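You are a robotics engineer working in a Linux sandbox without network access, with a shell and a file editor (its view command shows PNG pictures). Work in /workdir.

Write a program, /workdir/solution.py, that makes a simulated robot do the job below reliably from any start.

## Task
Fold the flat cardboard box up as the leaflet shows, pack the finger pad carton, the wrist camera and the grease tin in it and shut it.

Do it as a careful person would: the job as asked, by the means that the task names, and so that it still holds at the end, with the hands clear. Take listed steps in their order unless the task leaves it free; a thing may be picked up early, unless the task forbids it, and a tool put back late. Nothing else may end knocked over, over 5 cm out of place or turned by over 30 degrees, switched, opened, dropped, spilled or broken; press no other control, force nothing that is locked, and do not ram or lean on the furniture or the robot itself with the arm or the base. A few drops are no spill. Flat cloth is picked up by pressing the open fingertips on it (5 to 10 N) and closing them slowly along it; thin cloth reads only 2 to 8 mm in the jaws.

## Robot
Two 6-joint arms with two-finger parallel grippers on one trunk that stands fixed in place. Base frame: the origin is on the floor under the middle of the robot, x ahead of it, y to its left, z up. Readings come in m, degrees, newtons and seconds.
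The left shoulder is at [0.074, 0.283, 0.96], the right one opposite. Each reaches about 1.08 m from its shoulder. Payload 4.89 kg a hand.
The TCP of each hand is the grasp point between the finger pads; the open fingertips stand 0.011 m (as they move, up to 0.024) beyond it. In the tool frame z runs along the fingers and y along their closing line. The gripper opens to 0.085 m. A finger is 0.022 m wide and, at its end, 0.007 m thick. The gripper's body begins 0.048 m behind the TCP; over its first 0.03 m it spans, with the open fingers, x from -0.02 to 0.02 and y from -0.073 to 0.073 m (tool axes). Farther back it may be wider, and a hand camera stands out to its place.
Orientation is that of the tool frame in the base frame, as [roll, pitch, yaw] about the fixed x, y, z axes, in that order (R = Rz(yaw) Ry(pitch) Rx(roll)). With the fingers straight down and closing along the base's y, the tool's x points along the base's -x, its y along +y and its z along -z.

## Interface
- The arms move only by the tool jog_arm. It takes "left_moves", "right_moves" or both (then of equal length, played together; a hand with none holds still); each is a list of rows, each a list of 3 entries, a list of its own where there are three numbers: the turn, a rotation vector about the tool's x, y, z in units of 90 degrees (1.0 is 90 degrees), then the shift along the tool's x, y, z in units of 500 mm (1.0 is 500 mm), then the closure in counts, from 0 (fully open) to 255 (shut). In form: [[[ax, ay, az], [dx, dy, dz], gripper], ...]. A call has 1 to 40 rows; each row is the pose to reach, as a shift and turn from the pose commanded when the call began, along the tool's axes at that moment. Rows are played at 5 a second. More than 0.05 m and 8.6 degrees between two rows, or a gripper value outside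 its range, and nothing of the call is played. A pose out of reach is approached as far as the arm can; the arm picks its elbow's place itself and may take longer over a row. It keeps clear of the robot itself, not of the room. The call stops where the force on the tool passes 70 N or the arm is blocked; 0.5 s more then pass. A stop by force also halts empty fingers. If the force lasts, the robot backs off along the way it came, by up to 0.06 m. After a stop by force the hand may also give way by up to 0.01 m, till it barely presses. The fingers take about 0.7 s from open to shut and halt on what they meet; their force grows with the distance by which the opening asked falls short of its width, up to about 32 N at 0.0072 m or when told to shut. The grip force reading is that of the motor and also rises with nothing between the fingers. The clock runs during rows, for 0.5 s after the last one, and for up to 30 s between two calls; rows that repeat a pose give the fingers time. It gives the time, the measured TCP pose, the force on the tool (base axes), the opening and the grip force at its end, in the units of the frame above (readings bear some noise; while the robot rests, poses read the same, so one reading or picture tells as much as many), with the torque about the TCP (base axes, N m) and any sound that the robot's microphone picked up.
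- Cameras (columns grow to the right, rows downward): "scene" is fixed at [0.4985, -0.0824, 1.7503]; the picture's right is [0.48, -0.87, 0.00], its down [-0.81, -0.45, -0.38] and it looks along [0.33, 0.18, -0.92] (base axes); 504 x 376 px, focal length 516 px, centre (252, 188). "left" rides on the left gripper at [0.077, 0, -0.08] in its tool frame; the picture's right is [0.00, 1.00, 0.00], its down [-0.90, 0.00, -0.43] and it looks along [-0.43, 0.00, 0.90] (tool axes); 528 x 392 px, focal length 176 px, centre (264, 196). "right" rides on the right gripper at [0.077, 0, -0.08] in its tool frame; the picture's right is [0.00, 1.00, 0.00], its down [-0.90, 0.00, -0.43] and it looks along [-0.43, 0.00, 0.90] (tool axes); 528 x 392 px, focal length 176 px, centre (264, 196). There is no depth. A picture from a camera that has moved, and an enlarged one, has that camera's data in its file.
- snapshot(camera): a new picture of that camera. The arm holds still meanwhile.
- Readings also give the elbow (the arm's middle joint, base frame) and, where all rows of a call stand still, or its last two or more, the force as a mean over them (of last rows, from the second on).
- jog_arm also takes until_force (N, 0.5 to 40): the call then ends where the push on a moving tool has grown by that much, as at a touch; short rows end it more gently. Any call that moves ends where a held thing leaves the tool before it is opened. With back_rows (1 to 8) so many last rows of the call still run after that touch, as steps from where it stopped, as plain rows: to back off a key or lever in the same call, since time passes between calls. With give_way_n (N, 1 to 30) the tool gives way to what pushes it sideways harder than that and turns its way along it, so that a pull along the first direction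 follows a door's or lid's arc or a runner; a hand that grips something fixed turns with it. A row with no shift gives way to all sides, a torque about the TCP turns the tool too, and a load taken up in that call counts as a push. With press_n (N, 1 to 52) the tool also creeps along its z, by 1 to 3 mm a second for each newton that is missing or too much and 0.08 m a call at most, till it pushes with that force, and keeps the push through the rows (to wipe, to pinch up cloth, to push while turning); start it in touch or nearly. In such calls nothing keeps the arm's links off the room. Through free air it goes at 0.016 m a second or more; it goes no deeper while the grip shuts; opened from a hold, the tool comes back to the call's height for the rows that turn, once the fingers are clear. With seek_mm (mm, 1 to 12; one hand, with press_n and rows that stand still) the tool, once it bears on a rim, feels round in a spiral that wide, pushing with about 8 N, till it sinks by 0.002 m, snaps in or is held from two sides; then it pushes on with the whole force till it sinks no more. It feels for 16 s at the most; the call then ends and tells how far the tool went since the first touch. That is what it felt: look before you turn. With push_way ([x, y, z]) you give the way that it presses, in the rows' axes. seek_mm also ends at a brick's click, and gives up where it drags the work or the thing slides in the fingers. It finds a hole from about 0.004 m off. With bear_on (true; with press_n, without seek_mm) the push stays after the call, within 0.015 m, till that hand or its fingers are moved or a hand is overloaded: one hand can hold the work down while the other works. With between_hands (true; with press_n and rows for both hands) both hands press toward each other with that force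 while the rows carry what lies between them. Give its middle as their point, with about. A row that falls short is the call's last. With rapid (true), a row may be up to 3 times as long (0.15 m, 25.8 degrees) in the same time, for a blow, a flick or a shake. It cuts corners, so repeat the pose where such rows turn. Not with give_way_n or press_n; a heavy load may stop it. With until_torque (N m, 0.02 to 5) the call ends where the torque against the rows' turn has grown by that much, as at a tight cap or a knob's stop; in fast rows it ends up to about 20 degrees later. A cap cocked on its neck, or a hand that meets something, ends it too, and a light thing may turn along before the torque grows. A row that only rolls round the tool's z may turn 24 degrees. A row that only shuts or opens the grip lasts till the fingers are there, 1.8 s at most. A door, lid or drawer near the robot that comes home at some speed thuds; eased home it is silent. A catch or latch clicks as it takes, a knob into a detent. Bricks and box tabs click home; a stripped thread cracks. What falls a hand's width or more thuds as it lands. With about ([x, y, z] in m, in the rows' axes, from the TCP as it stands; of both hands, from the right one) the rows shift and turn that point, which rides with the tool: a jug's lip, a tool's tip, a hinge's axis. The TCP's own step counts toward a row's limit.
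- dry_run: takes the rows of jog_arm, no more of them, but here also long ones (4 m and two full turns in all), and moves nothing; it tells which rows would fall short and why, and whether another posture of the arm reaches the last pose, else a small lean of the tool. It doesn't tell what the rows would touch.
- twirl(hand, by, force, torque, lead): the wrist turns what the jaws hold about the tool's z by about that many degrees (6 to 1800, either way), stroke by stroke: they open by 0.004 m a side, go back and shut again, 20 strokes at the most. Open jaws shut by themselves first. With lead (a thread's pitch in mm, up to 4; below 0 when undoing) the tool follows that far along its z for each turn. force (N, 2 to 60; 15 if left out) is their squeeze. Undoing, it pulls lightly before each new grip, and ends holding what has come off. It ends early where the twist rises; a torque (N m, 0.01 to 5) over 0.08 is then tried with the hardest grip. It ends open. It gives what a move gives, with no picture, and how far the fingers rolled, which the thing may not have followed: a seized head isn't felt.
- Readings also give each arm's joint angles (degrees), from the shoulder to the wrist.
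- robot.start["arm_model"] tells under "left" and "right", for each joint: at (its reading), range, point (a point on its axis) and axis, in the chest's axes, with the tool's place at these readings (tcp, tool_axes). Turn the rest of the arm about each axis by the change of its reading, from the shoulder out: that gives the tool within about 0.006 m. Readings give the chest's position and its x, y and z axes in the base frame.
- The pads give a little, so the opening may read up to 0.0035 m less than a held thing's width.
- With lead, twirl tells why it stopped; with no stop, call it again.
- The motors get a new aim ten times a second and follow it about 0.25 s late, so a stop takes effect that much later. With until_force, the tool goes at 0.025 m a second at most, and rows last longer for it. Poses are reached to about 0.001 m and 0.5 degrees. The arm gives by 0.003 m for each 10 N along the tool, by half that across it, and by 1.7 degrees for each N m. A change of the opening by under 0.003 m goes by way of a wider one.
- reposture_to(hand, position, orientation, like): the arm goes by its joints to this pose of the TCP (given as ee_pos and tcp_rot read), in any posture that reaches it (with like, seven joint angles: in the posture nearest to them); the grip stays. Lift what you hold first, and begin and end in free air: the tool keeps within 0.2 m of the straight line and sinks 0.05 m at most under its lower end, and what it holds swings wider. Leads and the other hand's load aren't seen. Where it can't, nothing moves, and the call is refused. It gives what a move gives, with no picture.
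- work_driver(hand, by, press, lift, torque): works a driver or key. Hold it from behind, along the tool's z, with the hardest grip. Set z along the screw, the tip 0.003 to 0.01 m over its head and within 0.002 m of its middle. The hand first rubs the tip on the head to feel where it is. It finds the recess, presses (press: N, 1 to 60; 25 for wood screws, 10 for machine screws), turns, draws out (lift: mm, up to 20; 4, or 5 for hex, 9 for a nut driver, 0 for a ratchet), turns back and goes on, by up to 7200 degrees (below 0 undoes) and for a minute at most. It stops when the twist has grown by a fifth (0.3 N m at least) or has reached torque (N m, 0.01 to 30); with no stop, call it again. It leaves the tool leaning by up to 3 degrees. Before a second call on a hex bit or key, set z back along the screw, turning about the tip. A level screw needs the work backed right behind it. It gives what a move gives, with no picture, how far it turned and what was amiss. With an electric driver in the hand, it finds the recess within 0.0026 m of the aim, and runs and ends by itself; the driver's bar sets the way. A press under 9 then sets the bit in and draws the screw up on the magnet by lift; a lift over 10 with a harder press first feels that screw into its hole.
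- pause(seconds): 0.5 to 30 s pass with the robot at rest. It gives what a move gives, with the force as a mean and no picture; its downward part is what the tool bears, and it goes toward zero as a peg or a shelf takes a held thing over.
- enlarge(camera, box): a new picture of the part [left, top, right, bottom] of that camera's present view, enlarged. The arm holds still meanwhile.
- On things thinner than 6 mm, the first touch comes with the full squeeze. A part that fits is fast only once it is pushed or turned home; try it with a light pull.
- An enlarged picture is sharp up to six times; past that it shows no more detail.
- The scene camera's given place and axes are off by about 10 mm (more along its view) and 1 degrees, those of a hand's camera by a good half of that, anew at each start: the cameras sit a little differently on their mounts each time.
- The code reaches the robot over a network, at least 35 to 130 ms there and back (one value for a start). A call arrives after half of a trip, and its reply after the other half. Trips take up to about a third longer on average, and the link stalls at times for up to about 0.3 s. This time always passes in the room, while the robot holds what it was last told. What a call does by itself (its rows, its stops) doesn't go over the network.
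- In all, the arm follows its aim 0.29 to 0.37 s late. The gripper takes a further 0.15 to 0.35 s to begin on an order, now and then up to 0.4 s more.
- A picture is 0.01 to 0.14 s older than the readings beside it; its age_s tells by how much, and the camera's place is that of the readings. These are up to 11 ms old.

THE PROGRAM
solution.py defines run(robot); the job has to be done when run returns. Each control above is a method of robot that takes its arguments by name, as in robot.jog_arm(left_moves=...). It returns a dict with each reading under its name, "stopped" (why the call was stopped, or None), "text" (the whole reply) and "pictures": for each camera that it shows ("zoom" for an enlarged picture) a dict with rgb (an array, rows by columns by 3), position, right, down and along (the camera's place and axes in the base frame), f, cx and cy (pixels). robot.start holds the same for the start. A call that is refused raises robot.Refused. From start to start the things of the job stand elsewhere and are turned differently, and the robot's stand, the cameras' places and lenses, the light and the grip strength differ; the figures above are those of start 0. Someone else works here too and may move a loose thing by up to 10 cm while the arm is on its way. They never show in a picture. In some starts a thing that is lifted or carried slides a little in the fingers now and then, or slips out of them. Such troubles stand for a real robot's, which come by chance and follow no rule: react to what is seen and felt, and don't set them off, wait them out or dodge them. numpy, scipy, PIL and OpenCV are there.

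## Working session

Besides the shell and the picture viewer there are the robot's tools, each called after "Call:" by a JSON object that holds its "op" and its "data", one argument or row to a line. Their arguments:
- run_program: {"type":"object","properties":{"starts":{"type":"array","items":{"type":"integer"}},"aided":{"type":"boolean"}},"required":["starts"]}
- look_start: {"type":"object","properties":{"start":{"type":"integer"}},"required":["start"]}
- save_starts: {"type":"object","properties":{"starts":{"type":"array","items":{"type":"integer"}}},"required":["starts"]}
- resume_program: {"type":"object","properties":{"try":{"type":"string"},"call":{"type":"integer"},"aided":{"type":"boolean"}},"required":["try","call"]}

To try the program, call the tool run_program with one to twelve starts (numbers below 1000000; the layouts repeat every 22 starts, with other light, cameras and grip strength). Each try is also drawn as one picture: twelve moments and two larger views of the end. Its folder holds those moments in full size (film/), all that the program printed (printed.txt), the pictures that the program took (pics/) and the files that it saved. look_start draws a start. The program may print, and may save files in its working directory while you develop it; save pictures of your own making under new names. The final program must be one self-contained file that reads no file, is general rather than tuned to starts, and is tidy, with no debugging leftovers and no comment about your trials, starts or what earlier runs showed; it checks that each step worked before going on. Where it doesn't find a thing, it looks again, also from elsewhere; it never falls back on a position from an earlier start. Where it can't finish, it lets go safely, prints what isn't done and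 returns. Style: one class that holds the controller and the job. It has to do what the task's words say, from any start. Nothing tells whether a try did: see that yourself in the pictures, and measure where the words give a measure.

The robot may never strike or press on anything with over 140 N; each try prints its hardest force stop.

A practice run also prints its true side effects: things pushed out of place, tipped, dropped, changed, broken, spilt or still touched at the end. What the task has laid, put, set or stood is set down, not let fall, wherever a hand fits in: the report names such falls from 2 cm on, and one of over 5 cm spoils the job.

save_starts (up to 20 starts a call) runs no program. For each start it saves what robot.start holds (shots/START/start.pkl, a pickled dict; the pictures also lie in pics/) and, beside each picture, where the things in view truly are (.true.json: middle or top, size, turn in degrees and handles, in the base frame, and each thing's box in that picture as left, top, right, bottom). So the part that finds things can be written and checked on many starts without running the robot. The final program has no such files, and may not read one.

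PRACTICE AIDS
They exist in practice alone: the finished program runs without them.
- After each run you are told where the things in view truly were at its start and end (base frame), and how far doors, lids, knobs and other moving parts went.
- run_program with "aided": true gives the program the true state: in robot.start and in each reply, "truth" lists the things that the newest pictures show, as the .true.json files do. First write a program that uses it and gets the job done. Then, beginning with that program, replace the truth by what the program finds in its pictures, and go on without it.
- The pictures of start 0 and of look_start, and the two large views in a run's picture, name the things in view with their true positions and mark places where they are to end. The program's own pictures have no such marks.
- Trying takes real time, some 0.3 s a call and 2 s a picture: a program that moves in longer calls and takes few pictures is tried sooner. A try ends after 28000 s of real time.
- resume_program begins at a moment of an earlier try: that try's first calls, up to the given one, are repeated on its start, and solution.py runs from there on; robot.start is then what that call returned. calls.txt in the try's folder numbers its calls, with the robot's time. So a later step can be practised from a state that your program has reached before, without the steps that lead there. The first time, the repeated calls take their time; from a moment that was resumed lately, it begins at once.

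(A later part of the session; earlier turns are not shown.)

```bash
cd /workdir && sed -n 1,420p solution.py
```

```text
"""Folds a flat mailer box, packs three things into it and shuts it.

The card springs back, so each crease is bent well past its place by one hand
while the other holds the box down. Every step is written in the box's own
frame: the origin lies on the table under the middle of the box's floor, y
points to the lid and x to the far side. Before each step the box is measured
with the cameras and, if the arms have no room for the step, slid to where they
have. Lengths are in metres, angles in degrees, forces in newtons.
"""
import itertools
import re
from collections import Counter, namedtuple
from contextlib import contextmanager
from functools import partial

import cv2
import numpy as np
from scipy.optimize import least_squares
from scipy.spatial.transform import Rotation

X, Y, Z = np.eye(3)
HANDS = ('left', 'right')
OTHER = {'left': 'right', 'right': 'left'}
ARM_BASE = {'left': np.array([0.06, 0.42, 0.96]), 'right': np.array([0.06, -0.42, 0.96])}
WIDE = 0.0853    # the jaws' full opening
AMPLE = 0.018    # a margin of so much leaves nothing to be wished
TRIES = 8        # so often a step is tried
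TABLE = 0.74     # height of the table top
CARD = 0.003     # thickness of the card
WALL = 0.0565    # height of the finished box
FREE_HEIGHTS = (0.13, 0.19, 0.075, 0.26, 0.34)  # where the TCP may cross the table, the best first
CARRY_HEIGHTS = (0.095, 0.13, 0.19, 0.26)       # the same with a thing in the hand
SIDES = {'near': -1, 'far': 1}
ENDS = {'front': -1, 'back': 1}

# The board of the leaflet's easel: half its width, how far back its top leans, its height.
EASEL = (0.21, 0.135, 0.265)
EASEL_DEPTH = 0.193

# The tennis ball (its radius, the height of its middle) and its dish (radius, height), which mirrors the table.
BALL, DISH = (0.033, 0.037), (0.046, 0.028)

# The things to pack: their length, width and height, and the colour that they are told by.
THINGS = {
    'finger pad carton': ((0.070, 0.044, 0.020), 'orange'),
    'wrist camera': ((0.052, 0.030, 0.019), 'black'),
    'grease tin': ((0.046, 0.046, 0.019), 'blue'),
}

# The grid on which the table and what stands on it are mapped.
CELL, LEVEL = 0.005, 0.01
GRID = np.stack(np.meshgrid(np.arange(0, 1.5, CELL), np.arange(-1.1, 0.9, CELL), [TABLE], indexing='ij'), -1)[:, :, 0]


def make_panels():
    """The flat blank, written in mm: name -> (parent, a point of the hinge, the way out from it, corners)."""
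    panels = {}

    def add(name, parent, hinge, outward, corners, signs=(1, 1)):
        corners = np.array([(x * signs[0], y * signs[1], 1.5) for x, y in corners]) / 1000
        panels[name] = (parent, outward * hinge / 1000 + Z * CARD / 2, outward, corners)

    def band(y0, half0, y1, half1):
        return [(-half0, y0), (half0, y0), (half1, y1), (-half1, y1)]

    add('floor', None, 0, Y, band(-86.5, 91.5, 86.5, 91.5))
    add('front wall', 'floor', 86.5, -Y, band(-86.5, 91.5, -140, 91.5))
    add('wall top', 'front wall', 140, -Y, band(-140, 88.5, -146.5, 88.5))
    add('inner wall', 'wall top', 146.5, -Y, band(-146.5, 88, -196.5, 86))
    add('back wall', 'floor', 86.5, Y, band(86.5, 91.5, 139.7, 91.5))
    add('lid', 'back wall', 139.7, Y, band(139.7, 87, 302.5, 87))
    add('flap', 'lid', 302.5, Y, band(302.5, 81.5, 347, 70))
    for side, sx in SIDES.items():
        add(f'{side} side', 'floor', 91.5, sx * X,
            [(91.5, -83.2), (144.5, -83.2), (144.5, 83.2), (91.5, 83.2)], (sx, 1))
        add(f'{side} tab', 'inner wall', 196.5, -Y,
            [(34, 196.5), (67, 196.5), (67, 199.3), (34, 199.3)], (sx, -1))
        add(f'{side} wing', 'lid', 87, sx * X,
            [(87, 146), (95, 147.5), (103, 153), (112, 163), (122, 178), (132, 195), (132, 279), (87, 296)], (sx, 1))
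        for end, sy in ENDS.items():
            add(f'{side} {end} ear', f'{side} side', 83.2, sy * Y,
                [(95, 83.2), (142.5, 83.2), (142.5, 122), (133, 142.2), (95, 142.2)], (sx, sy))
    return panels


PANELS = make_panels()
TRAY = dict.fromkeys(['front wall', 'wall top', 'inner wall', 'near side', 'far side',
                      'near front ear', 'far front ear'], 90)
SHUT = dict.fromkeys(['back wall', 'lid', 'flap', 'near wing', 'far wing'], 90)
FLOOR_ROOM = np.array([(-0.074, -0.064), (0.074, 0.072)])  # where things leave the lid's wings and flap free


# ---------------------------------------------------------------- geometry

def unit(vector):
    return vector / np.linalg.norm(vector, axis=-1, keepdims=True)


def ramp(value, zero, one):
    return np.clip((value - zero) / (one - zero), 0, 1)


def swing(start, toward, angle):
    """The direction `start`, turned by `angle` toward a direction square to it."""
    return start * np.cos(np.radians(angle)) + toward * np.sin(np.radians(angle))


def turn(axis, angle):
    return Rotation.from_rotvec(unit(axis) * angle, degrees=True).as_matrix()


def pose(position, rotation=np.eye(3)):
    frame = np.eye(4)
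    frame[:3, :3], frame[:3, 3] = rotation, position
    return frame


def lying(places):
    """Frames on the table for places given as (x, y, yaw)."""
    x, y, yaw = np.moveaxis(np.asarray(places, float), -1, 0)
    cos, sin = np.cos(np.radians(yaw)), np.sin(np.radians(yaw))
    frames = np.tile(pose(Z * TABLE), x.shape + (1, 1))
    frames[..., 0, 0], frames[..., 0, 1], frames[..., 0, 3] = cos, -sin, x
    frames[..., 1, 0], frames[..., 1, 1], frames[..., 1, 3] = sin, cos, y
    return frames


def place_of(frame):
    return np.append(frame[:2, 3], np.degrees(np.arctan2(frame[1, 0], frame[0, 0])))


def carry(frames, points):
    """Points given in one frame, or in each of many, in the frame outside."""
    return np.asarray(points) @ np.swapaxes(frames[..., :3, :3], -1, -2) + frames[..., None, :3, 3]


def lattice(*axes):
    return np.stack(np.meshgrid(*axes, indexing='ij'), -1).reshape(-1, len(axes))


def glide(start, goal, step, step_angle=8):
    """Evenly spaced poses after `start` up to `goal`."""
    shift = goal[:3, 3] - start[:3, 3]
    twist = Rotation.from_matrix(start[:3, :3].T @ goal[:3, :3]).as_rotvec(degrees=True)
    count = int(max(np.linalg.norm(shift) / step, np.linalg.norm(twist) / step_angle)) + 1
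    return [pose(start[:3, 3] + shift * t, start[:3, :3] @ Rotation.from_rotvec(twist * t, degrees=True).as_matrix())
            for t in np.linspace(0, 1, count + 1)[1:]]


def rim(corners, step):
    """Points along a polygon's edges, and the edge's direction at each."""
    points, ways = [], []
    for start, end in zip(corners, np.roll(corners, -1, axis=0)):
        count = int(np.linalg.norm(end - start) / step) + 1
        points += [start + (end - start) * (k + 0.5) / count for k in range(count)]
        ways += [unit(end - start)] * count
    return np.array(points), np.array(ways)


def inset(corners, points):
    """How far points lie inside a convex polygon, seen from above."""
    edges = unit(np.roll(corners, -1, axis=0)[:, :2] - corners[:, :2])
    normals = edges[:, ::-1] * (-1, 1)
    normals *= np.sign(((corners.mean(0) - corners)[:, :2] * normals).sum(1))[:, None]
    return (points[..., :2] @ normals.T - (corners[:, :2] * normals).sum(1)).min(-1)


# ---------------------------------------------------------------- the box

def panel_frames(bends):
    """For each panel, the frame that takes its flat points to where the bent creases put them."""
    frames = {None: np.eye(4)}
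    for name, (parent, hinge, outward, _) in PANELS.items():
        frames[name] = frames[parent]
        if bends.get(name):
            rotation = turn(np.cross(outward, Z), bends[name])
            frames[name] = frames[parent] @ pose(hinge - rotation @ hinge, rotation)
    return frames


def panel_points(bends, step=0.015, names=PANELS):
    """Points spread over the panels, in the box's frame."""
    frames, points = panel_frames(bends), []
    for name in names:
        corners = PANELS[name][3]
        low, high = corners.min(0) + step / 2, corners.max(0)
        flat = lattice(np.arange(low[0], high[0], step), np.arange(low[1], high[1], step), [CARD / 2])
        points.append(carry(frames[name], np.r_[flat[inset(corners, flat) > 0], corners]))
    return np.concatenate(points)


# ---------------------------------------------------------------- the robot

def nearer_hand(point):
    return min(HANDS, key=lambda hand: np.linalg.norm(ARM_BASE[hand] - point))


def tool(camera_side, lean=0, lean_to=X):
    """Fingers down with the camera to one side, and the wrist leaning over toward `lean_to`."""
    return turn(np.cross(Z, lean_to), lean) @ np.column_stack([camera_side, np.cross(camera_side, Z), -Z])


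def finger_reach(width):
    """How far the fingertips stand beyond the TCP; they swing forward as the jaws shut."""
    return 0.011 + 0.94 * (np.sqrt(0.05706 ** 2 - (width / 2 - 0.005) ** 2) - 0.043)


def tip(point, rotation, width=0.0, lead=np.zeros(3)):
    """A waypoint (TCP pose, opening) with the fingertips at `point`: their middle, or their edge toward `lead`."""
    edge = np.clip(8 * lead @ rotation[:, :2], -1, 1) * (0.011, width / 2 + 0.007)
    return pose(point - rotation @ np.append(edge, finger_reach(width)), rotation), width


def shifted(waypoint, shift):
    return pose(shift) @ waypoint[0], waypoint[1]


def hand_balls(width):
    """Balls (x, y, z, radius) round the hand in its own frame, from the fingertips back."""
    reach, half = finger_reach(width), width / 2
    pairs = [(half + 0.002, reach - 0.012, 0.012), (half + 0.003, reach - 0.034, 0.016),
             (0.016 + 0.8 * half, -0.038, 0.019), (0.054, -0.068, 0.023)]
    return np.array([(0, sign * y, z, radius) for y, z, radius in pairs for sign in (-1, 1)] + [
        (0, 0, -0.075, 0.03), (0.08, 0, -0.09, 0.028), (0.05, 0, -0.11, 0.022), (-0.04, 0, -0.096, 0.024)] + [
        (0, 0, z, 0.042) for z in np.linspace(-0.115, -0.275, 5)])


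def arm_body(hand, tcp, width):
    """Balls round an arm for TCP poses: their centres, their radii, and the slack to the limits of reach."""
    side, base = (1 if hand == 'left' else -1), ARM_BASE[hand]
    wrist = tcp[..., :3, 3] - 0.242 * tcp[..., :3, 2]
    out = wrist - base
    radial = np.hypot(out[..., 0], out[..., 1])
    pan = (np.arctan2(out[..., 1], out[..., 0]) + side * np.arcsin(np.minimum(0.134 / radial, 1)))[..., None]
    ahead = np.cos(pan) * X + np.sin(pan) * Y
    inward = side * np.cross(ahead, Z)
    link = unit(side * np.cross(inward, tcp[..., :3, 2]))
    joint = wrist - 0.1 * link
    forward, up = ((joint - base) * ahead).sum(-1), (joint - base)[..., 2]
    span = np.hypot(forward, up)
    raised = np.arccos(np.clip((span ** 2 + 0.425 ** 2 - 0.392 ** 2) / (2 * 0.425 * span), -1, 1))
    pitch = (np.arctan2(up, forward) + raised)[..., None]
    elbow = base + 0.425 * (np.cos(pitch) * ahead + np.sin(pitch) * Z)
    roll = np.arctan2((tcp[..., :3, 1] * link).sum(-1), -(tcp[..., :3, 0] * link).sum(-1))
    slack = np.minimum.reduce([0.808 - span, span - 0.18, radial - 0.255, tcp[..., 0, 3] - 0.21, wrist[..., 0] - 0.19,
                               (170 - np.degrees(np.abs(roll))) * 0.003])
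    housing = joint - 0.127 * inward
    arm = [(joint + link * t, 0.043) for t in (-0.028, 0.015, 0.058)]
    arm += [(joint - inward * t, 0.043) for t in (0.04, 0.08)]
    arm += [(housing + (elbow - housing) * t, 0.056) for t in np.linspace(0, 1, 7)[:-1]] + [(elbow, 0.065)]
    arm += [(base + 0.138 * inward + (elbow - base) * t, 0.066) for t in np.linspace(0, 1, 6)]
    balls = hand_balls(width)
    centres = np.concatenate([carry(tcp, balls[:, :3]), np.stack([centre for centre, _ in arm], -2)], -2)
    return centres, np.append(balls[:, 3], [radius for _, radius in arm]), slack


def gap(centres, radii, other_centres, other_radii):
    """The least distance between two sets of balls."""
    squares = ((centres ** 2).sum(-1)[..., :, None] + (other_centres ** 2).sum(-1)[..., None, :]
               - 2 * centres @ np.swapaxes(other_centres, -1, -2))
    return (np.sqrt(np.abs(squares)) - radii[:, None] - other_radii).min((-1, -2))


def hand_gap(points, waypoint, first=4):
    """How far the hand, from its ball `first` on (the fingers are 0 to 3), stays from points."""
    balls = hand_balls(waypoint[1])[first:]
    return gap(carry(waypoint[0], balls[:, :3]), balls[:, 3], points, np.zeros(len(points)))


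def clear_of(points, waypoints):
    return [waypoint for waypoint in waypoints if hand_gap(points, waypoint) > 0.005]


# ---------------------------------------------------------------- pictures

def project(view, points):
    local = (points - view['eye'][:3, 3]) @ view['eye'][:3, :3]
    return local[..., :2] / np.maximum(local[..., 2:], 1e-3) * view['f'] + view['centre']


def sample(image, pixels):
    """The image's values at pixels of any shape; zero outside of it."""
    flat = np.clip(pixels, -9, 9999).astype(np.float32).reshape(-1, 2)
    rows = np.resize(flat, (len(flat) // 1024 + 1, 1024, 2))
    values = cv2.remap(np.asarray(image, np.float32), rows, None, cv2.INTER_LINEAR)
    return values.ravel()[:len(flat)].reshape(pixels.shape[:-1])


def silhouette(view, place, bends, scale=1):
    """Where the box shows in a view, as a mask."""
    mask = np.zeros(np.multiply(view['clear'].shape, scale), np.uint8)
    frames = panel_frames(bends)
    for name, (*_, corners) in PANELS.items():
        solid = np.r_[corners - Z * CARD / 2, corners + Z * CARD / 2]
        pixels = np.clip(project(view, carry(lying(place) @ frames[name], solid)), -4000, 4000)
        cv2.fillConvexPoly(mask, cv2.convexHull(np.int32(pixels * scale * 16)), 1, shift=4)
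    return mask


def best_place(clues, middle, span, step):
    """The place (x, y, yaw) near `middle` where points fall best on images, and its score.

    A clue is (view, image, points); it scores the image's mean over the points."""
    def score(places):
        frames = lying(places)
        return sum(sample(image, project(view, carry(frames, points))).mean(-1) for view, image, points in clues)

    step = np.array(step, float)
    places = middle + lattice(*[np.arange(-(s // d), s // d + 1) * d for s, d in zip(span, step)])
    for _ in range(5):
        scores = np.concatenate([score(places[i:i + 2000]) for i in range(0, len(places), 2000)])
        best = places[np.argsort(-scores)[:24]]
        step /= 2
        places = np.unique((best[:, None] + lattice(*[(-1, 0, 1)] * 3) * step).reshape(-1, 3).round(6), axis=0)
    return best[0], scores.max()


# ---------------------------------------------------------------- the fingers' paths, in the box's frame

# The free edge of a panel: a point of its hinge, the way out, how far out it lies, and the tool's rotation there.
Edge = namedtuple('Edge', 'hinge outward length rotation')


def at_edge(edge, beyond, angle=0, height=0.0):
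    """The fingertip so far beyond a panel's edge, with the panel lifted by `angle`."""
    point = edge.hinge * (1, 1, 0) + (edge.length + beyond) * swing(edge.outward, Z, angle) + height * Z
    return tip(point, edge.rotation, lead=-edge.outward)


def sweep_path(edge, farthest):
    """Gets behind a lifted panel, lays it over to `farthest` and lets it come back."""
    def behind(angle):
        radius = edge.length - 0.011
        point = edge.hinge - CARD / 2 * swing(edge.outward, Z, angle + 90)
        if angle < 90:
            point = point + edge.length * swing(edge.outward, Z, angle) - np.interp(angle, [45, 90], [0.015, 0.011]) * Z
        else:
            point = point + radius * swing(edge.outward, Z, angle)
        return tip(point, edge.rotation, lead=-edge.outward)

    path = [behind(angle) for angle in np.r_[np.linspace(24, farthest, 36), np.linspace(farthest, farthest / 2.3, 12)]]
    return [shifted(path[0], 0.012 * edge.outward)] + path + [shifted(path[-1], 0.015 * edge.outward + 0.02 * Z)]


def ear_path(sx, sy, rotation):
    """Walks a finger round an ear's hinge from outside till the ear lies along its side, and lets it come back."""
    def behind(angle, distance=0.0):
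        along, face = swing(sy * Y, -sx * X, angle), swing(sy * Y, -sx * X, angle + 90)
        distance += CARD / 2 + abs(face @ rotation[:, :2]) @ (0.011, 0.007)
        return tip(np.array([sx * 0.0915, sy * 0.0832, 0.016]) + 0.04 * along - distance * face, rotation)

    angles = np.r_[np.linspace(-50, 170, 36), np.linspace(170, 72, 10)]
    return [behind(-50, 0.008)] + [behind(angle) for angle in angles]


def roll_paths(sx):
    """Pushes the front wall up, then opens so that one finger lays the inner wall over, and pinches the two together.

    Gives three paths: the beginning for walls that stretch out, that for walls that curl already, and the pinching."""
    x, camera = sx * 0.05, sx * X

    def pushing(angle):
        point = np.array([x, -0.088, CARD / 2 + 0.003 * np.cos(np.radians(angle))]) + 0.086 * swing(-Y, Z, angle)
        return tip(point, tool(camera, 25 - angle / 9, -Y), lead=Y)

    def laying(angle, width):
        point = np.array([x, -0.0835, 0.055]) + 0.038 * swing(Z, Y, angle) - 0.003 * swing(Z, Y, angle + 90)
        rotation = tool(camera, 15 * ramp(angle, 90, 30), -Y)
        return tip(point - np.sign(rotation[1, 1]) * rotation[:, 1] * (width / 2 + 0.007 * ramp(angle, 100, 80)),
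                   rotation, width)

    def straddling(angle, lean, width):
        rotation = tool(camera, lean, -Y)
        point = np.array([x, -0.0885, CARD / 2]) + 0.042 * swing(-Y, Z, angle)
        return tip(point + np.sign(rotation[1, 1]) * rotation[:, 1] * width / 2, rotation, width)

    stretched = [shifted(pushing(3), -0.025 * Y)] + [pushing(angle) for angle in np.linspace(3, 103, 30)]
    stretched += [laying(30 + k, 0.0055 * k) for k in range(9)]
    stretched += [laying(angle, 0.044) for angle in np.linspace(40, 100, 20)]
    curled = [shifted(straddling(35, 35, 0.08), 0.004 * Z - 0.012 * Y)]
    curled += [straddling(angle, 35, 0.08) for angle in np.linspace(35, 90, 14)]
    curled += [straddling(90, 35, width) for width in np.linspace(0.074, 0.05, 5)] + [straddling(90, 20, 0.046)]
    laid = [laying(angle, 0.044) for angle in np.linspace(103, 130, 10)]
    pinching = [tip((x, -0.0885 + max(width, 0.0095) / 2, z), tool(camera), width)
                for width, z in ((0.036, 0.025), (0.028, 0.021), (0.02, 0.018), (0.014, 0.018), (0.008, 0.018))]
    return stretched + laid, curled + laid, pinching


def raise_path(camera):
    """Closes on the standing flap, swings its hinge round the back wall's foot past upright, and comes half back."""
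    def holding(angle):
        rotation = tool(camera, np.interp(angle, [0, 30, 100], [0, 10, 30]), -Y)
        hinge = PANELS['back wall'][1] + np.interp(angle, [0, 20, 100], [0.216, 0.213, 0.212]) * swing(Y, Z, angle)
        return tip(hinge - 0.016 * rotation[:, 2], rotation, CARD)[0], 0.0

    closing = [tip((0, 0.318 - 0.0155 * t, 0.021), tool(camera), 0.05 - 0.047 * t) for t in np.arange(6) / 6]
    return closing + [holding(angle) for angle in np.r_[np.linspace(0.5, 102, 33), np.linspace(102, 55, 12)]]


def shut_paths(camera, first_lean):
    """The three paths of the hand that moves the lid.

    It swings the lid upright (a waypoint for any angle); it spreads, so that one finger brings the lid over while
    the other stands behind the back wall; and it tips about that finger, so that the first lowers the lid."""
    def front_finger(point, lean, width=0.0):
        return tip(point, tool(camera, lean, Y), width, lead=-Y)

    def swinging(angle):
        lean = np.interp(angle, [30, 55], [first_lean, 25])
        overlap = 0.03 * swing(Z, Y, lean) * (1, ramp(angle, 95, 65), 1)
        return front_finger(0.0865 * Y + 0.214 * swing(Y, Z, angle) - overlap, lean)

    def on_lid(opening, radius, lean, width):
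        point = np.array([0, 0.0865, 0.0547]) + radius * swing(-Y, Z, opening) + CARD / 2 * swing(Z, Y, opening)
        return front_finger(point, lean, width)

    def backing(lean):
        rotation = tool(camera, lean, Y)
        return tip(np.array([0, 0.0885, 0.04]) - np.sign(rotation[1, 1]) * rotation[:, 1] * 0.0425, rotation, 0.085)
```

```bash
cd /workdir && sed -n 420,900p solution.py
```

```text
    spreading = [on_lid(86 - 6 * t, 0.125 - 0.051 * t, 25, 0.085 * t) for t in np.linspace(0, 1, 14)]
    pushing = [on_lid(angle, np.interp(angle, [45, 80], [0.08, 0.074]), np.interp(angle, [36, 80], [35, 25]), 0.085)
               for angle in np.linspace(80, 36, 24)]
    return swinging, spreading + pushing, [backing(lean) for lean in np.linspace(35, 20, 16)]


def grasp_pose(camera_side, lean, span):
    """The TCP's pose for gripping a low thing `span` wide that lies at the origin."""
    rotation = tool(camera_side, lean, camera_side)
    low = 0.003 + 0.011 * abs(np.sin(np.radians(lean)))
    return tip(0.011 * Z + rotation[:, 2] * (0.011 - low) / np.cos(np.radians(lean)), rotation, span)[0]


def thing_points(name):
    """Points spread over the top and bottom of a thing, in its own frame."""
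    length, width, height = THINGS[name][0]
    return lattice(np.linspace(-0.5, 0.5, 5) * length, np.linspace(-0.5, 0.5, 4) * width, [0, height])


# What a hand holds: the jaws' opening, and the thing's points in the hand's frame.
Load = namedtuple('Load', 'span points')

# A way to carry a thing: the hand, its TCP's pose in the thing's frame, the jaws' opening before the grip,
# the load, the TCP's last pose in the box's frame, and whether that is in the box.
Carry = namedtuple('Carry', 'hand grasp opening load drop direct')

# A step of the job: its ways, the best first, and a call that tells whether it is done. A way is (act, phases):
# the call that does it, and for each of its phases the waypoints of each hand, in the box's frame.
Step = namedtuple('Step', 'name ways done')


def phase(hand, waypoints, hold=None, **needs):
    """One hand comes down to its waypoints and rises from them, while the other stays at `hold`.

    A point given as `backed` must have the table under it."""
    above = [shifted(end, Z * max(FREE_HEIGHTS[0] - end[0][2, 3], 0)) for end in (waypoints[0], waypoints[-1])]
    return {hand: list(waypoints) + above, OTHER[hand]: [hold] if hold else [], **needs}


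class BoxPacker:
    """The controller of both arms and the job. A step that cannot go on raises RuntimeError."""

    def __init__(self, robot):
        self.robot = robot
        self.reading = robot.start
        self.aim = {hand: self.tcp(hand) for hand in HANDS}
        self.width = {hand: WIDE for hand in HANDS}
        self.astray = list(HANDS)                # the hands that do not stand back, the last one moved first
        self.tries = Counter()                   # how often each step was begun
        self.heard = ''                          # the sounds picked up
        self.mounts = {camera: np.zeros(6) for camera in ('scene',) + HANDS}
        self.place = None                        # the box's x, y and yaw
        self.bends = {}                          # the angle at which each bent crease rests
        self.worked = []                         # the creases that were bent since the last look
        self.things = dict.fromkeys(THINGS)      # where the things lie that are still to pack
        self.packed = {}                         # the corners of what the others cover of the box's floor
        self.table = None                        # the corners of the table top
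        self.easel = np.zeros(GRID.shape[:2])    # the height of the leaflet's easel over each cell
        self.ball = None                         # where the tennis ball lies in its dish
        self.clutter = np.zeros(GRID.shape[:2])  # the height of all else that stands on the table
        self.room = None                         # the distance to the nearest obstacle, by level and cell

    # ------------------------------------------------------------ moving

    def tcp(self, hand):
        rotation = Rotation.from_euler('xyz', self.reading[f'{hand}_tcp_rot'], degrees=True)
        return pose(self.reading[f'{hand}_ee_pos'], rotation.as_matrix())

    def body(self, hand):
        return arm_body(hand, self.tcp(hand), self.reading[f'{hand}_opening'])[:2]

    def force(self, hand):
        """The force on a hand, in the box's frame."""
        return np.array(self.reading[f'{hand}_ft_force']) @ lying(self.place)[:3, :3]

    def placed(self, waypoints):
        """Waypoints of the box's frame in the base frame."""
        return [(lying(self.place) @ frame, width) for frame, width in waypoints]

    def move(self, hand, waypoints, step=0.04, **options):
        """Plays waypoints (TCP pose, opening) in rows of at most `step`. Tells whether a touch ended them."""
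        rows, last = [], self.aim[hand]
        for frame, width in waypoints:
            rows += [(between, width) for between in glide(last, frame, step)]
            last = frame
        self.astray = [hand] + [other for other in self.astray if other != hand]
        while rows:
            played, rows, moves = rows[:40], rows[40:], []
            for frame, width in played:
                change = np.linalg.inv(self.aim[hand]) @ frame
                moves.append([(Rotation.from_matrix(change[:3, :3]).as_rotvec(degrees=True) / 90).tolist(),
                              (change[:3, 3] / 0.5).tolist(), float(255 * np.clip(1 - width / WIDE, 0, 1))])
            self.reading = self.robot.jog_arm(**{f'{hand}_moves': moves}, **options)
            self.heard += ''.join(re.findall('heard:.*', self.reading['text']))
            self.aim[hand], self.width[hand] = played[-1]
            stop = self.reading['stopped'] or ''
            if stop or options or np.linalg.norm(self.reading[f'{hand}_ft_force']) < 2:
                self.aim[hand] = self.tcp(hand)
            if 'as much as was asked' in stop:
                return True
            if 'left the tool' in stop:
                row = re.search(r'row (\d+)', stop)
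                unplayed = played[min(int(row[1]), len(played)) - 1 if row else -1:]
                return self.move(hand, unplayed + rows, step, **options)
            if stop:
                raise RuntimeError(stop)
        return False

    def follow(self, hand, waypoints, step=0.01, **options):
        return self.move(hand, self.placed(waypoints), step, **options)

    def grip(self, hand, width):
        self.move(hand, [(self.aim[hand], width)] * 3)

    @contextmanager
    def opening_after(self, hand, width):
        """Lets go of the box in the end whatever happens, so that the hand never rises with it."""
        try:
            yield
        finally:
            self.grip(hand, width)

    def press(self, hand, force, shift=np.zeros(3)):
        """Presses straight down, and keeps it up while the other hand works."""
        frame = pose(shift) @ self.aim[hand]
        self.move(hand, [(frame, self.width[hand])] * 7, press_n=force, bear_on=True, push_way=(-frame[2, :3]).tolist())

    def hover(self, hand, waypoint, height):
        """Goes to a height over a waypoint of the box, and makes sure that the box is still there."""
        self.travel(hand, *self.placed([shifted(waypoint, height * Z)]))
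        self.look_closely()

    def touch(self, hand, waypoint):
        """Sets the fingertips on the box."""
        self.hover(hand, waypoint, 0.07)
        self.follow(hand, [shifted(waypoint, 0.009 * Z)], 0.015)
        if not self.follow(hand, [shifted(waypoint, -0.006 * Z)], 0.002, until_force=4):
            raise RuntimeError('the fingers do not feel the box')

    def hold(self, hand, waypoint, force):
        """Holds the box down, without pushing it sideways."""
        self.touch(hand, waypoint)
        self.press(hand, force)
        sideways = np.multiply(self.reading[f'{hand}_ft_force'], (1, 1, 0))
        if np.linalg.norm(sideways) > 4:
            self.press(hand, force, 0.0002 * sideways)

    def margin(self, hand, poses, width):
        """For TCP poses: the least distance to an obstacle or to the limits of reach, and the arm's balls."""
        centres, radii, slack = arm_body(hand, poses, width)
        over_table = (centres[..., 2] - radii)[..., 6:].min(-1) - TABLE
        return np.minimum.reduce([slack, (self.room_at(centres) - radii).min(-1), over_table + 0.005]), (centres, radii)

    def free_margin(self, hand, poses, width, airborne=True, load=None):
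        """The margin with the other arm where it is now and, for the `airborne` poses, with the box as well.

        An airborne load must also clear everything, and stay over the table in case it slips."""
        margin, balls = self.margin(hand, poses, width)
        points = carry(lying(self.place), panel_points(self.bends, 0.03))
        box = points, np.full(len(points), 0.015)
        aloft = gap(*balls, *box)
        if load:
            points = carry(poses, load.points)
            aloft = np.minimum.reduce([aloft, gap(points, np.full(len(load.points), 0.005), *box),
                                       self.room_at(points).min(-1) - 0.005, inset(self.table, poses[:, :3, 3])])
        return np.minimum.reduce([margin, gap(*balls, *self.body(OTHER[hand])), np.where(airborne, aloft, 1)])

    def route(self, hand, start, goal, width=0.0, load=None, least=-0.004):
        """A way from one pose to another (up, across and down) with a margin of at `least` so much, or None."""
        base = ARM_BASE[hand]
        ends = np.array([start, goal])
        inward = unit((base - ends[:, :3, 3]) * (1, 1, 0))
        rolls = np.degrees(np.arctan2(np.cross(inward, ends[:, :3, 0])[:, 2], (inward * ends[:, :3, 0]).sum(1)))
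        centre = 12 * np.sign(base[1])  # the middle of the last joint's range
        roll = ((rolls - centre + 180) % 360 - 180 + centre).mean()
        inward = unit(inward.sum(0))
        radius = np.linalg.norm((base - ends[:, :3, 3])[:, :2], axis=1).mean()
        width, heights = (load.span, CARRY_HEIGHTS) if load else (width, FREE_HEIGHTS)
        best, best_score = None, -np.inf
        for pull, aside, height in itertools.product((None, 0, 0.12, -0.1, 0.25), (0, 15, -15), heights):
            if pull is None and aside:
                continue
            over = [pose(Z * np.clip(TABLE + height - end[2, 3], 0, 0.26)) @ end for end in ends]
            if pull is not None:
                way = turn(Z, aside) @ inward
                middle = (base - way * (radius - pull)) * (1, 1, 0) + Z * max(TABLE + height, min(ends[:, 2, 3]))
                over.insert(1, pose(middle, tool(turn(Z, roll) @ way, 15 * (radius - pull > 0.7), way)))
            corners = [start] + over + [goal]
            legs = [glide(a, b, 0.025) for a, b in zip(corners, corners[1:])]
            airborne = np.repeat([False] + [True] * (len(legs) - 2) + [False], [len(leg) for leg in legs])
            margins = self.free_margin(hand, np.array([start] + sum(legs, [])), width, np.append(False, airborne), load)
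            from_ends = np.minimum(np.arange(len(margins)), np.arange(len(margins))[::-1])
            at_ends = min(margins[0], margins[-1])
            score = (margins - np.minimum(0.012, at_ends + 0.002 * from_ends)).min()
            if score > best_score and margins.min() > min(least, at_ends - 0.006):
                best, best_score = corners[1:], score
            if score > -0.003:
                break
        return best

    def park(self, hand):
        """Takes an empty hand out of the other's way, to its own side."""
        goal = pose(ARM_BASE[hand] + (0.4, 0, 0.14), tool(-X))
        away = np.linalg.norm((goal - self.aim[hand])[:3, 3]) > 0.01
        if away and (route := self.route(hand, self.aim[hand], goal, self.width[hand], least=0.004)):
            self.move(hand, [(frame, self.width[hand]) for frame in route])

    def travel(self, hand, waypoint, load=None):
        """Goes to a waypoint through free air, and makes sure of being there. An idle hand makes way if need be."""
        goal, width = waypoint
        start = self.aim[hand]
        find_route = partial(self.route, hand, start, goal, max(width, self.width[hand]), load)
        if (route := find_route()) is None and OTHER[hand] not in self.astray:
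            self.park(OTHER[hand])
            route = find_route()
        if route is None:
            raise RuntimeError(f'the {hand} hand has no clear way')
        self.move(hand, [(route[0], self.width[hand])] + [(frame, width) for frame in route[1:-1]])
        self.move(hand, [waypoint] * 2, 0.02)
        self.move(hand, [waypoint])
        miss = np.linalg.inv(goal) @ self.tcp(hand) - np.eye(4)
        if np.linalg.norm(miss[:3, 3]) > 0.004 or np.abs(miss[:3, :3]).max() > 0.04:
            self.move(hand, [(frame, width) for frame in route[-2::-1] + [start]])
            raise RuntimeError(f'the {hand} hand did not get where it should')

    def lift_clear(self, hand):
        """Takes a hand that is down at the work straight up, or back along its fingers if there is more room so."""
        start = self.aim[hand]
        rise = TABLE + 0.12 - start[2, 3]
        if rise > 0.01:
            goals = np.array([pose(way * rise / way[2]) @ start for way in (Z, -start[:3, 2])])
            margins = np.minimum(self.free_margin(hand, goals, self.width[hand], False), 0.005)
            self.move(hand, [(goals[np.argmax(margins)], self.width[hand])], 0.02)

    # ------------------------------------------------------------ seeing

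    def photograph(self, camera):
        """A new view: the picture's colours, the camera's pose, and which pixels the arms leave clear."""
        picture = self.robot.snapshot(camera=camera)['pictures'][camera]
        rgb = cv2.GaussianBlur(np.float32(picture['rgb']), (0, 0), 0.8)
        red, green, blue = np.moveaxis(np.log(rgb + 4), -1, 0)
        axes = np.column_stack([picture[axis] for axis in ('right', 'down', 'along')])
        view = {'camera': camera, 'rgb': rgb, 'hues': np.stack([(red - blue) / 2, green - (red + blue) / 2, green]),
                'given': pose(picture['position'], axes), 'f': picture['f'],
                'centre': np.array([picture['cx'], picture['cy']]) - 0.5}
        self.mount(view, self.mounts[camera])
        height, width = green.shape
        pixels = np.stack(np.meshgrid(np.arange(1.5, width, 4), np.arange(1.5, height, 4)), -1)
        clear = np.ones(pixels.shape[:2], bool)
        rays = unit(np.dstack([(pixels - view['centre']) / view['f'], clear])) @ view['eye'][:3, :3].T
        for hand in HANDS:
            centres, radii = self.body(hand)
            offsets = centres - view['eye'][:3, 3]
            distances = np.linalg.norm(offsets, axis=1)
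            cones = np.arcsin(np.minimum(1.15 * radii / distances, 1)) + 0.015
            clear &= (rays @ unit(offsets).T < np.cos(cones))[..., distances > 0.06].all(-1)
        view['clear'] = cv2.resize(np.float32(clear), (width, height), interpolation=cv2.INTER_NEAREST)
        if self.place is not None:
            self.sort_colours(view)
        return view

    @staticmethod
    def mount(view, error):
        """Corrects the given pose of a view's camera by the error of its mount (shift, turn)."""
        view['eye'] = view['given'] @ pose(error[:3], Rotation.from_rotvec(error[3:]).as_matrix())

    def sort_colours(self, view):
        """Tells the colours of a view apart by how they differ from the table's in the same picture."""
        spots = GRID[::2, ::2].reshape(-1, 3)
        if self.table is None:
            spots = spots[np.linalg.norm(spots - carry(lying(self.place), [0.07 * Y]), axis=1) < 0.3]
        else:
            spots = spots[inset(self.table, spots) > 0.01]
        pixels = project(view, spots)
        hues = np.array([sample(hue, pixels) for hue in view['hues']])
        bare = (sample(view['clear'], pixels) > 0.99) & (hues[0] < 0.18) & (hues[1] > 0.11)
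        bare &= hues[1] >= np.percentile(hues[1, bare], 30) if bare.any() else False
        usual = np.median(hues[:, bare], axis=1) if bare.sum() > 20 else np.array([0.03, 0.17, 4.4])
        warm, green, light = view['hues'] - np.float32(usual)[:, None, None]
        view['table warmth'] = usual[0]
        view['card'] = ramp(warm, 0.12, 0.22) * ramp(warm, 0.75, 0.6)
        view['table'] = (ramp(green, -0.08, -0.05) * ramp(warm, 0.1, 0.07) * ramp(warm + green, -0.13, -0.08)
                         * ramp(light, -0.9, -0.7))
        view['paper'] = ramp(green, -0.06, -0.09) * ramp(light, -0.1, 0.1)
        view['orange'] = ramp(warm, 0.35, 0.55) * ramp(warm - green, 0.3, 0.45)
        view['yellow'] = ramp(green, 0.4, 0.6) * ramp(warm - green, 0.4, 0.3)
        view['blue'] = ramp(warm, -0.1, -0.25) * ramp(light, -1.0, -0.7)
        view['black'] = ramp(light, -0.3, -0.7) * ramp(abs(warm), 0.25, 0.15) * ramp(green, -0.02, -0.07)

    def search_box(self, views, middle, span):
        """The rough place of the box: card where its panels are and none just round them."""
        inside = panel_points(self.bends, 0.04)
        outline = panel_points(self.bends, 0.008)
        around = lattice(np.arange(-0.18, 0.19, 0.02), np.arange(-0.24, 0.4, 0.02), [0])
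        distances = np.linalg.norm(around[:, None, :2] - outline[:, :2], axis=-1).min(1)
        around = around[(distances > 0.008) & (distances < 0.03)]
        clues = []
        for view in views:
            card = view['card'] if 'card' in view else ramp(view['hues'][0], 0.2, 0.27)
            evidence = cv2.GaussianBlur((2 * card - 1) * view['clear'], (0, 0), 1.5)
            clues += [(view, evidence, inside), (view, -evidence, around)]
        return best_place(clues, middle, span, (0.04, 0.04, 12))[0]

    @staticmethod
    def find_edges(view, place, bends, reach):
        """Looks for the box's outline up to `reach` pixels from where it is expected.

        Gives, for each find, the panel's number, the point on the flat panel, the outline's normal in the
        picture and how far along that the edge lies; then the number of points that were in sight."""
        mask, frames, found, in_sight = silhouette(view, place, bends, 2), panel_frames(bends), [], 0
        tint = view['rgb'][..., 0] - np.float32(np.exp(2 * view['table warmth'])) * view['rgb'][..., 2]
        steps = np.arange(-reach - 4, reach + 4.1, 0.5)
        for number, (name, (*_, corners)) in enumerate(PANELS.items()):
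            frame = lying(place) @ frames[name]
            points, ways = rim(corners, 0.006)
            middle, along, above = (project(view, carry(frame, points + shift)) for shift in (0, ways * 1e-3, Z * 1e-3))
            across = unit(along - middle + 1e-9)[:, ::-1] * (1, -1)
            for normals in (across, -across):
                outer = points + Z * CARD / 2 * np.sign(((above - middle) * normals).sum(1))[:, None]
                pixels = project(view, carry(frame, outer))
                line = pixels[:, None] + normals[:, None] * np.array([-3, -1.5, 1.5, 3, 5])[:, None]
                covered = sample(mask, 2 * line) > 0.5
                keep = covered[:, :2].all(1) & ~covered[:, 2:].any(1) & (sample(view['clear'], line) > 0.99).all(1)
                in_sight += keep.sum()
                for point, pixel, normal in zip(outer[keep], pixels[keep], normals[keep]):
                    line = pixel + steps[:, None] * normal
                    drop = np.convolve(sample(view['card'], line), [-0.2] * 5 + [0] * 7 + [0.2] * 5, 'valid')
                    at = np.argmax(drop - 0.02 * abs(steps[8:-8]))
                    profile = sample(tint, line[at + 1:at + 16] if drop[at] > 0.7 else line[:0])
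                    if len(profile) and profile[:3].mean() > profile[-3:].mean() + 5:
                        card = ramp(profile[3:-3], profile[-3:].mean(), profile[:3].mean()).sum()
                        found.append([number, *point, *normal, pixel @ normal + steps[at + 8] + (card - 4.5) / 2])
        return np.reshape(found, (-1, 7)), in_sight

    def fit_box(self, views, place, reaches=(8, 3), calibrate=False):
        """Fits the box's place and its loose creases to its outline in the views.

        With `calibrate` the errors of the cameras' mounts are fitted too. Gives the place, the creases and the
        share of the outline in sight that was found where the fit puts it."""
        loose = [name for name in self.bends if not self.is_locked(name)]
        cameras = list(self.mounts) if calibrate else []
        start = np.concatenate([place, [self.bends[name] for name in loose], np.zeros(6 * len(cameras))])
        spread = np.array([0.02, 0.02, 5] + [12 if name in self.worked else 1.5 for name in loose]
                          + ([0.01] * 3 + [0.02] * 3) * len(cameras))

        def unpack(change):
            values = start + change * spread
            mounts = dict(zip(cameras, values[3 + len(loose):].reshape(-1, 6)))
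            for view in views if calibrate else []:
                self.mount(view, mounts[view['camera']])
            return values[:3], {**self.bends, **dict(zip(loose, values[3:]))}, mounts

        def misses(change, edges):
            place, bends, _ = unpack(change)
            frames = panel_frames(bends)
            frames = lying(place) @ np.array([frames[name] for name in PANELS])
            offsets = []
            for view, (found, _) in zip(views, edges):
                pixels = project(view, carry(frames[found[:, 0].astype(int)], found[:, None, 1:4])[:, 0])
                offsets.append((pixels * found[:, 4:6]).sum(1) - found[:, 6])
            return np.concatenate(offsets)

        change = np.concatenate([np.zeros(3 + len(loose))] + [self.mounts[camera] for camera in cameras]) / spread
        for reach in reaches:
            place, bends, _ = unpack(change)
            edges = [self.find_edges(view, place, bends, reach) for view in views]
            change = least_squares(lambda c: np.append(misses(c, edges), c), change, loss='soft_l1',
                                   f_scale=reach / 8, max_nfev=12).x
        share = (abs(misses(change, edges)) < 1.2).sum() / max(sum(count for _, count in edges), 30)
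        place, bends, mounts = unpack(change)
        self.mounts.update(mounts)
        return place, bends, share

    def is_locked(self, name):
        """The rolled front wall holds itself and the sides square."""
        return self.bends.get('inner wall') == 90 and name not in SHUT

    def map_table(self, views):
        """Finds the table's corner by the lid, from the green inside its two edges and none outside."""
        along = np.linspace(0.02, 1, 25)
        inside, outside = (np.r_[lattice(0.9 * along, offsets, [0]), lattice(offsets, 0.45 * along[::2], [0])]
                           for offsets in ([0.01, 0.03, 0.07], [-0.01, -0.03, -0.07]))
        clues = []
        for view in views:
            green = (2 * np.maximum(view['table'], 0.6 * view['card']) - 1) * view['clear']
            clues += [(view, green, inside), (view, -green, outside)]
        middle = np.append(carry(lying(self.place), [(-0.15, 0.4, 0)])[0, :2], self.place[2] - 90)
        place, score = best_place(clues, middle, (0.4, 0.4, 60), (0.03, 0.03, 6))
        if score < 0.25 * len(views):
            raise RuntimeError("the table's edges are not to be seen")
        self.table = carry(lying(place), [(0, 0, 0), (1.4, 0, 0), (1.4, 0.65, 0), (0, 0.65, 0)])

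    def map_easel(self, views):
        """Finds the leaflet's leaning board beyond the far side of the blank, and notes the easel's heights."""
        half, back, height = EASEL
        board = np.array([X, (0, back, height)])
        inside = lattice(np.linspace(-half + 0.008, half - 0.008, 13), [0.03, 0.15, 0.35, 0.6]) @ board
        around = np.r_[lattice(np.linspace(-half, half, 13), [-0.01, -0.025], [0]),
                       lattice([-half - 0.012, half + 0.012], np.linspace(0.02, 0.3, 7)) @ board]
        clues = []
        for view in views:
            ground = (view['table'] - view['paper']) * view['clear']
            clues += [(view, -ground, inside), (view, ground + 0.5 * view['card'] * view['clear'], around)]
        middle = np.append(carry(lying(self.place), [(0.25, 0, 0)])[0, :2], self.place[2] - 90)
        place, score = best_place(clues, middle, (0.3, 0.3, 60), (0.025, 0.025, 10))
        x, y, _ = np.moveaxis(carry(np.linalg.inv(lying(place)), GRID), -1, 0)
        heights = height * np.clip(np.minimum(y / back, (EASEL_DEPTH - y) / (EASEL_DEPTH - back)) + 0.04, 0, 1)
        self.easel = np.where((abs(x) < half + 0.005) & (score > 0.15 * len(views)), heights, 0)

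    def map_ball(self, views):
        """Finds the tennis ball by its yellow; the views that show it largest count most."""
        radius, height = BALL
        points = lattice(*[np.linspace(-radius, radius, 9)] * 3)
        points = points[np.linalg.norm(points, axis=1) < 1.05 * radius] + height * Z
        middle, clues = self.table.mean(0), []
        for view in views:
            yellow = cv2.morphologyEx(view['yellow'], cv2.MORPH_CLOSE, np.ones((7, 7))) * view['clear']
            clues.append((view, yellow * (view['f'] / np.linalg.norm(middle - view['eye'][:3, 3]) / 400) ** 2, points))
        place, score = best_place(clues, middle * (1, 1, 0), (0.72, 0.72, 0), (0.024, 0.024, 1))
        if score > 0.3 and (self.ball is None or np.linalg.norm((place - self.ball)[:2]) > 0.02):
            self.ball = lying(place)[:3, 3]

    def hidden(self, view):
        """Where the box, the ball and its dish show in a view, as a mask."""
        mask = silhouette(view, self.place, self.bends)
        if self.ball is not None:
            points = [self.ball + radius * swing(X, Y, angle) + z * Z for angle in range(0, 360, 20)
                      for radius, z in ((DISH[0], 0), (DISH[0] + 0.004, DISH[1]), (BALL[0], sum(BALL)))]
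            cv2.fillConvexPoly(mask, cv2.convexHull(np.int32(np.clip(project(view, np.array(points)), -4000, 4000))), 1)
        return mask

    def map_clutter(self, views):
        """Carves the things on the table out of the views: a spot is free if any view sees the table through it."""
        self.map_ball(views)
        box = panel_points(self.bends, 0.008)
        under = np.zeros(GRID.shape[:2], np.uint8)
        under[self.cells(carry(lying(self.place), box[box[:, 2] < 0.07]))] = 1
        standing = (inset(self.table, GRID) > 0.004) & (cv2.dilate(under, np.ones((3, 3))) == 0)
        heights = np.zeros(GRID.shape[:2])
        known = [view['clear'] * (1 - self.hidden(view)) for view in views]
        for level in np.arange(LEVEL / 2, 0.1, LEVEL):
            pixels = [project(view, GRID[standing] + Z * level) for view in views]
            free = np.any([sample(k * v['table'], p) > 0.5 for v, k, p in zip(views, known, pixels)], axis=0)
            seen = np.any([sample(k, p) > 0.99 for k, p in zip(known, pixels)], axis=0)
            standing[standing] = ~free & (seen | (self.clutter[standing] > level))
            standing = cv2.morphologyEx(np.uint8(standing), cv2.MORPH_OPEN, np.ones((3, 3))) > 0
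            heights[standing] = level + LEVEL / 2
        self.clutter = heights

    @staticmethod
    def cells(points):
        index = np.rint((points[..., :2] - GRID[0, 0, :2]) / CELL).astype(int)
        return np.clip(index[..., 0], 0, GRID.shape[0] - 1), np.clip(index[..., 1], 0, GRID.shape[1] - 1)

    def search_thing(self, views, name, middle, span):
        """The place of a thing to pack, and how well it matches there: near 1 where it is seen well.

        The views are merged into a plan of what hides the ground both at the table's height and at the thing's.
        The round tin mirrors the ground in its side, so it is told by the label on its top alone."""
        (length, width, height), colour = THINGS[name]
        half = int((span + 0.06) / 0.002)
        plan = {'eye': pose(np.append(middle, TABLE + 1), np.diag([1, -1, -1])), 'f': 1 / 0.002, 'centre': half}
        offsets = np.arange(-half, half + 1) * 0.002
        spots = np.stack(np.meshgrid(middle[0] + offsets, middle[1] - offsets, [TABLE]), -1)[:, :, 0]
        sums = np.zeros((3,) + spots.shape[:2])
        for view in views:
            bare = np.maximum(view['table'], cv2.morphologyEx(view['card'], cv2.MORPH_OPEN, np.ones((9, 9))))
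            levels = project(view, np.array([spots + 0.003 * Z, spots + height * Z]))
            scale = view['f'] / np.linalg.norm(spots - view['eye'][:3, 3], axis=-1)
            weight = sample(view['clear'], levels).min(0) * scale ** 2
            coloured = sample(view[colour], levels[1])
            solid = coloured if length == width else 1 - sample(bare, levels).max(0)
            sums += weight * np.array([np.ones_like(weight), solid - 0.5, coloured])
        body, tint = sums[1:] * (inset(self.table, spots) > -0.01) / np.maximum(sums[0], 1e4)
        tint = np.minimum(2.5 * cv2.GaussianBlur(tint, (0, 0), 4), 1)

        def ring(margin):
            if length == width:
                return np.array([swing(X, Y, angle) * (width / 2 - 0.002 + margin) for angle in range(0, 360, 20)])
            signs = np.array([(-1, -1, 0), (1, -1, 0), (1, 1, 0), (-1, 1, 0)])
```

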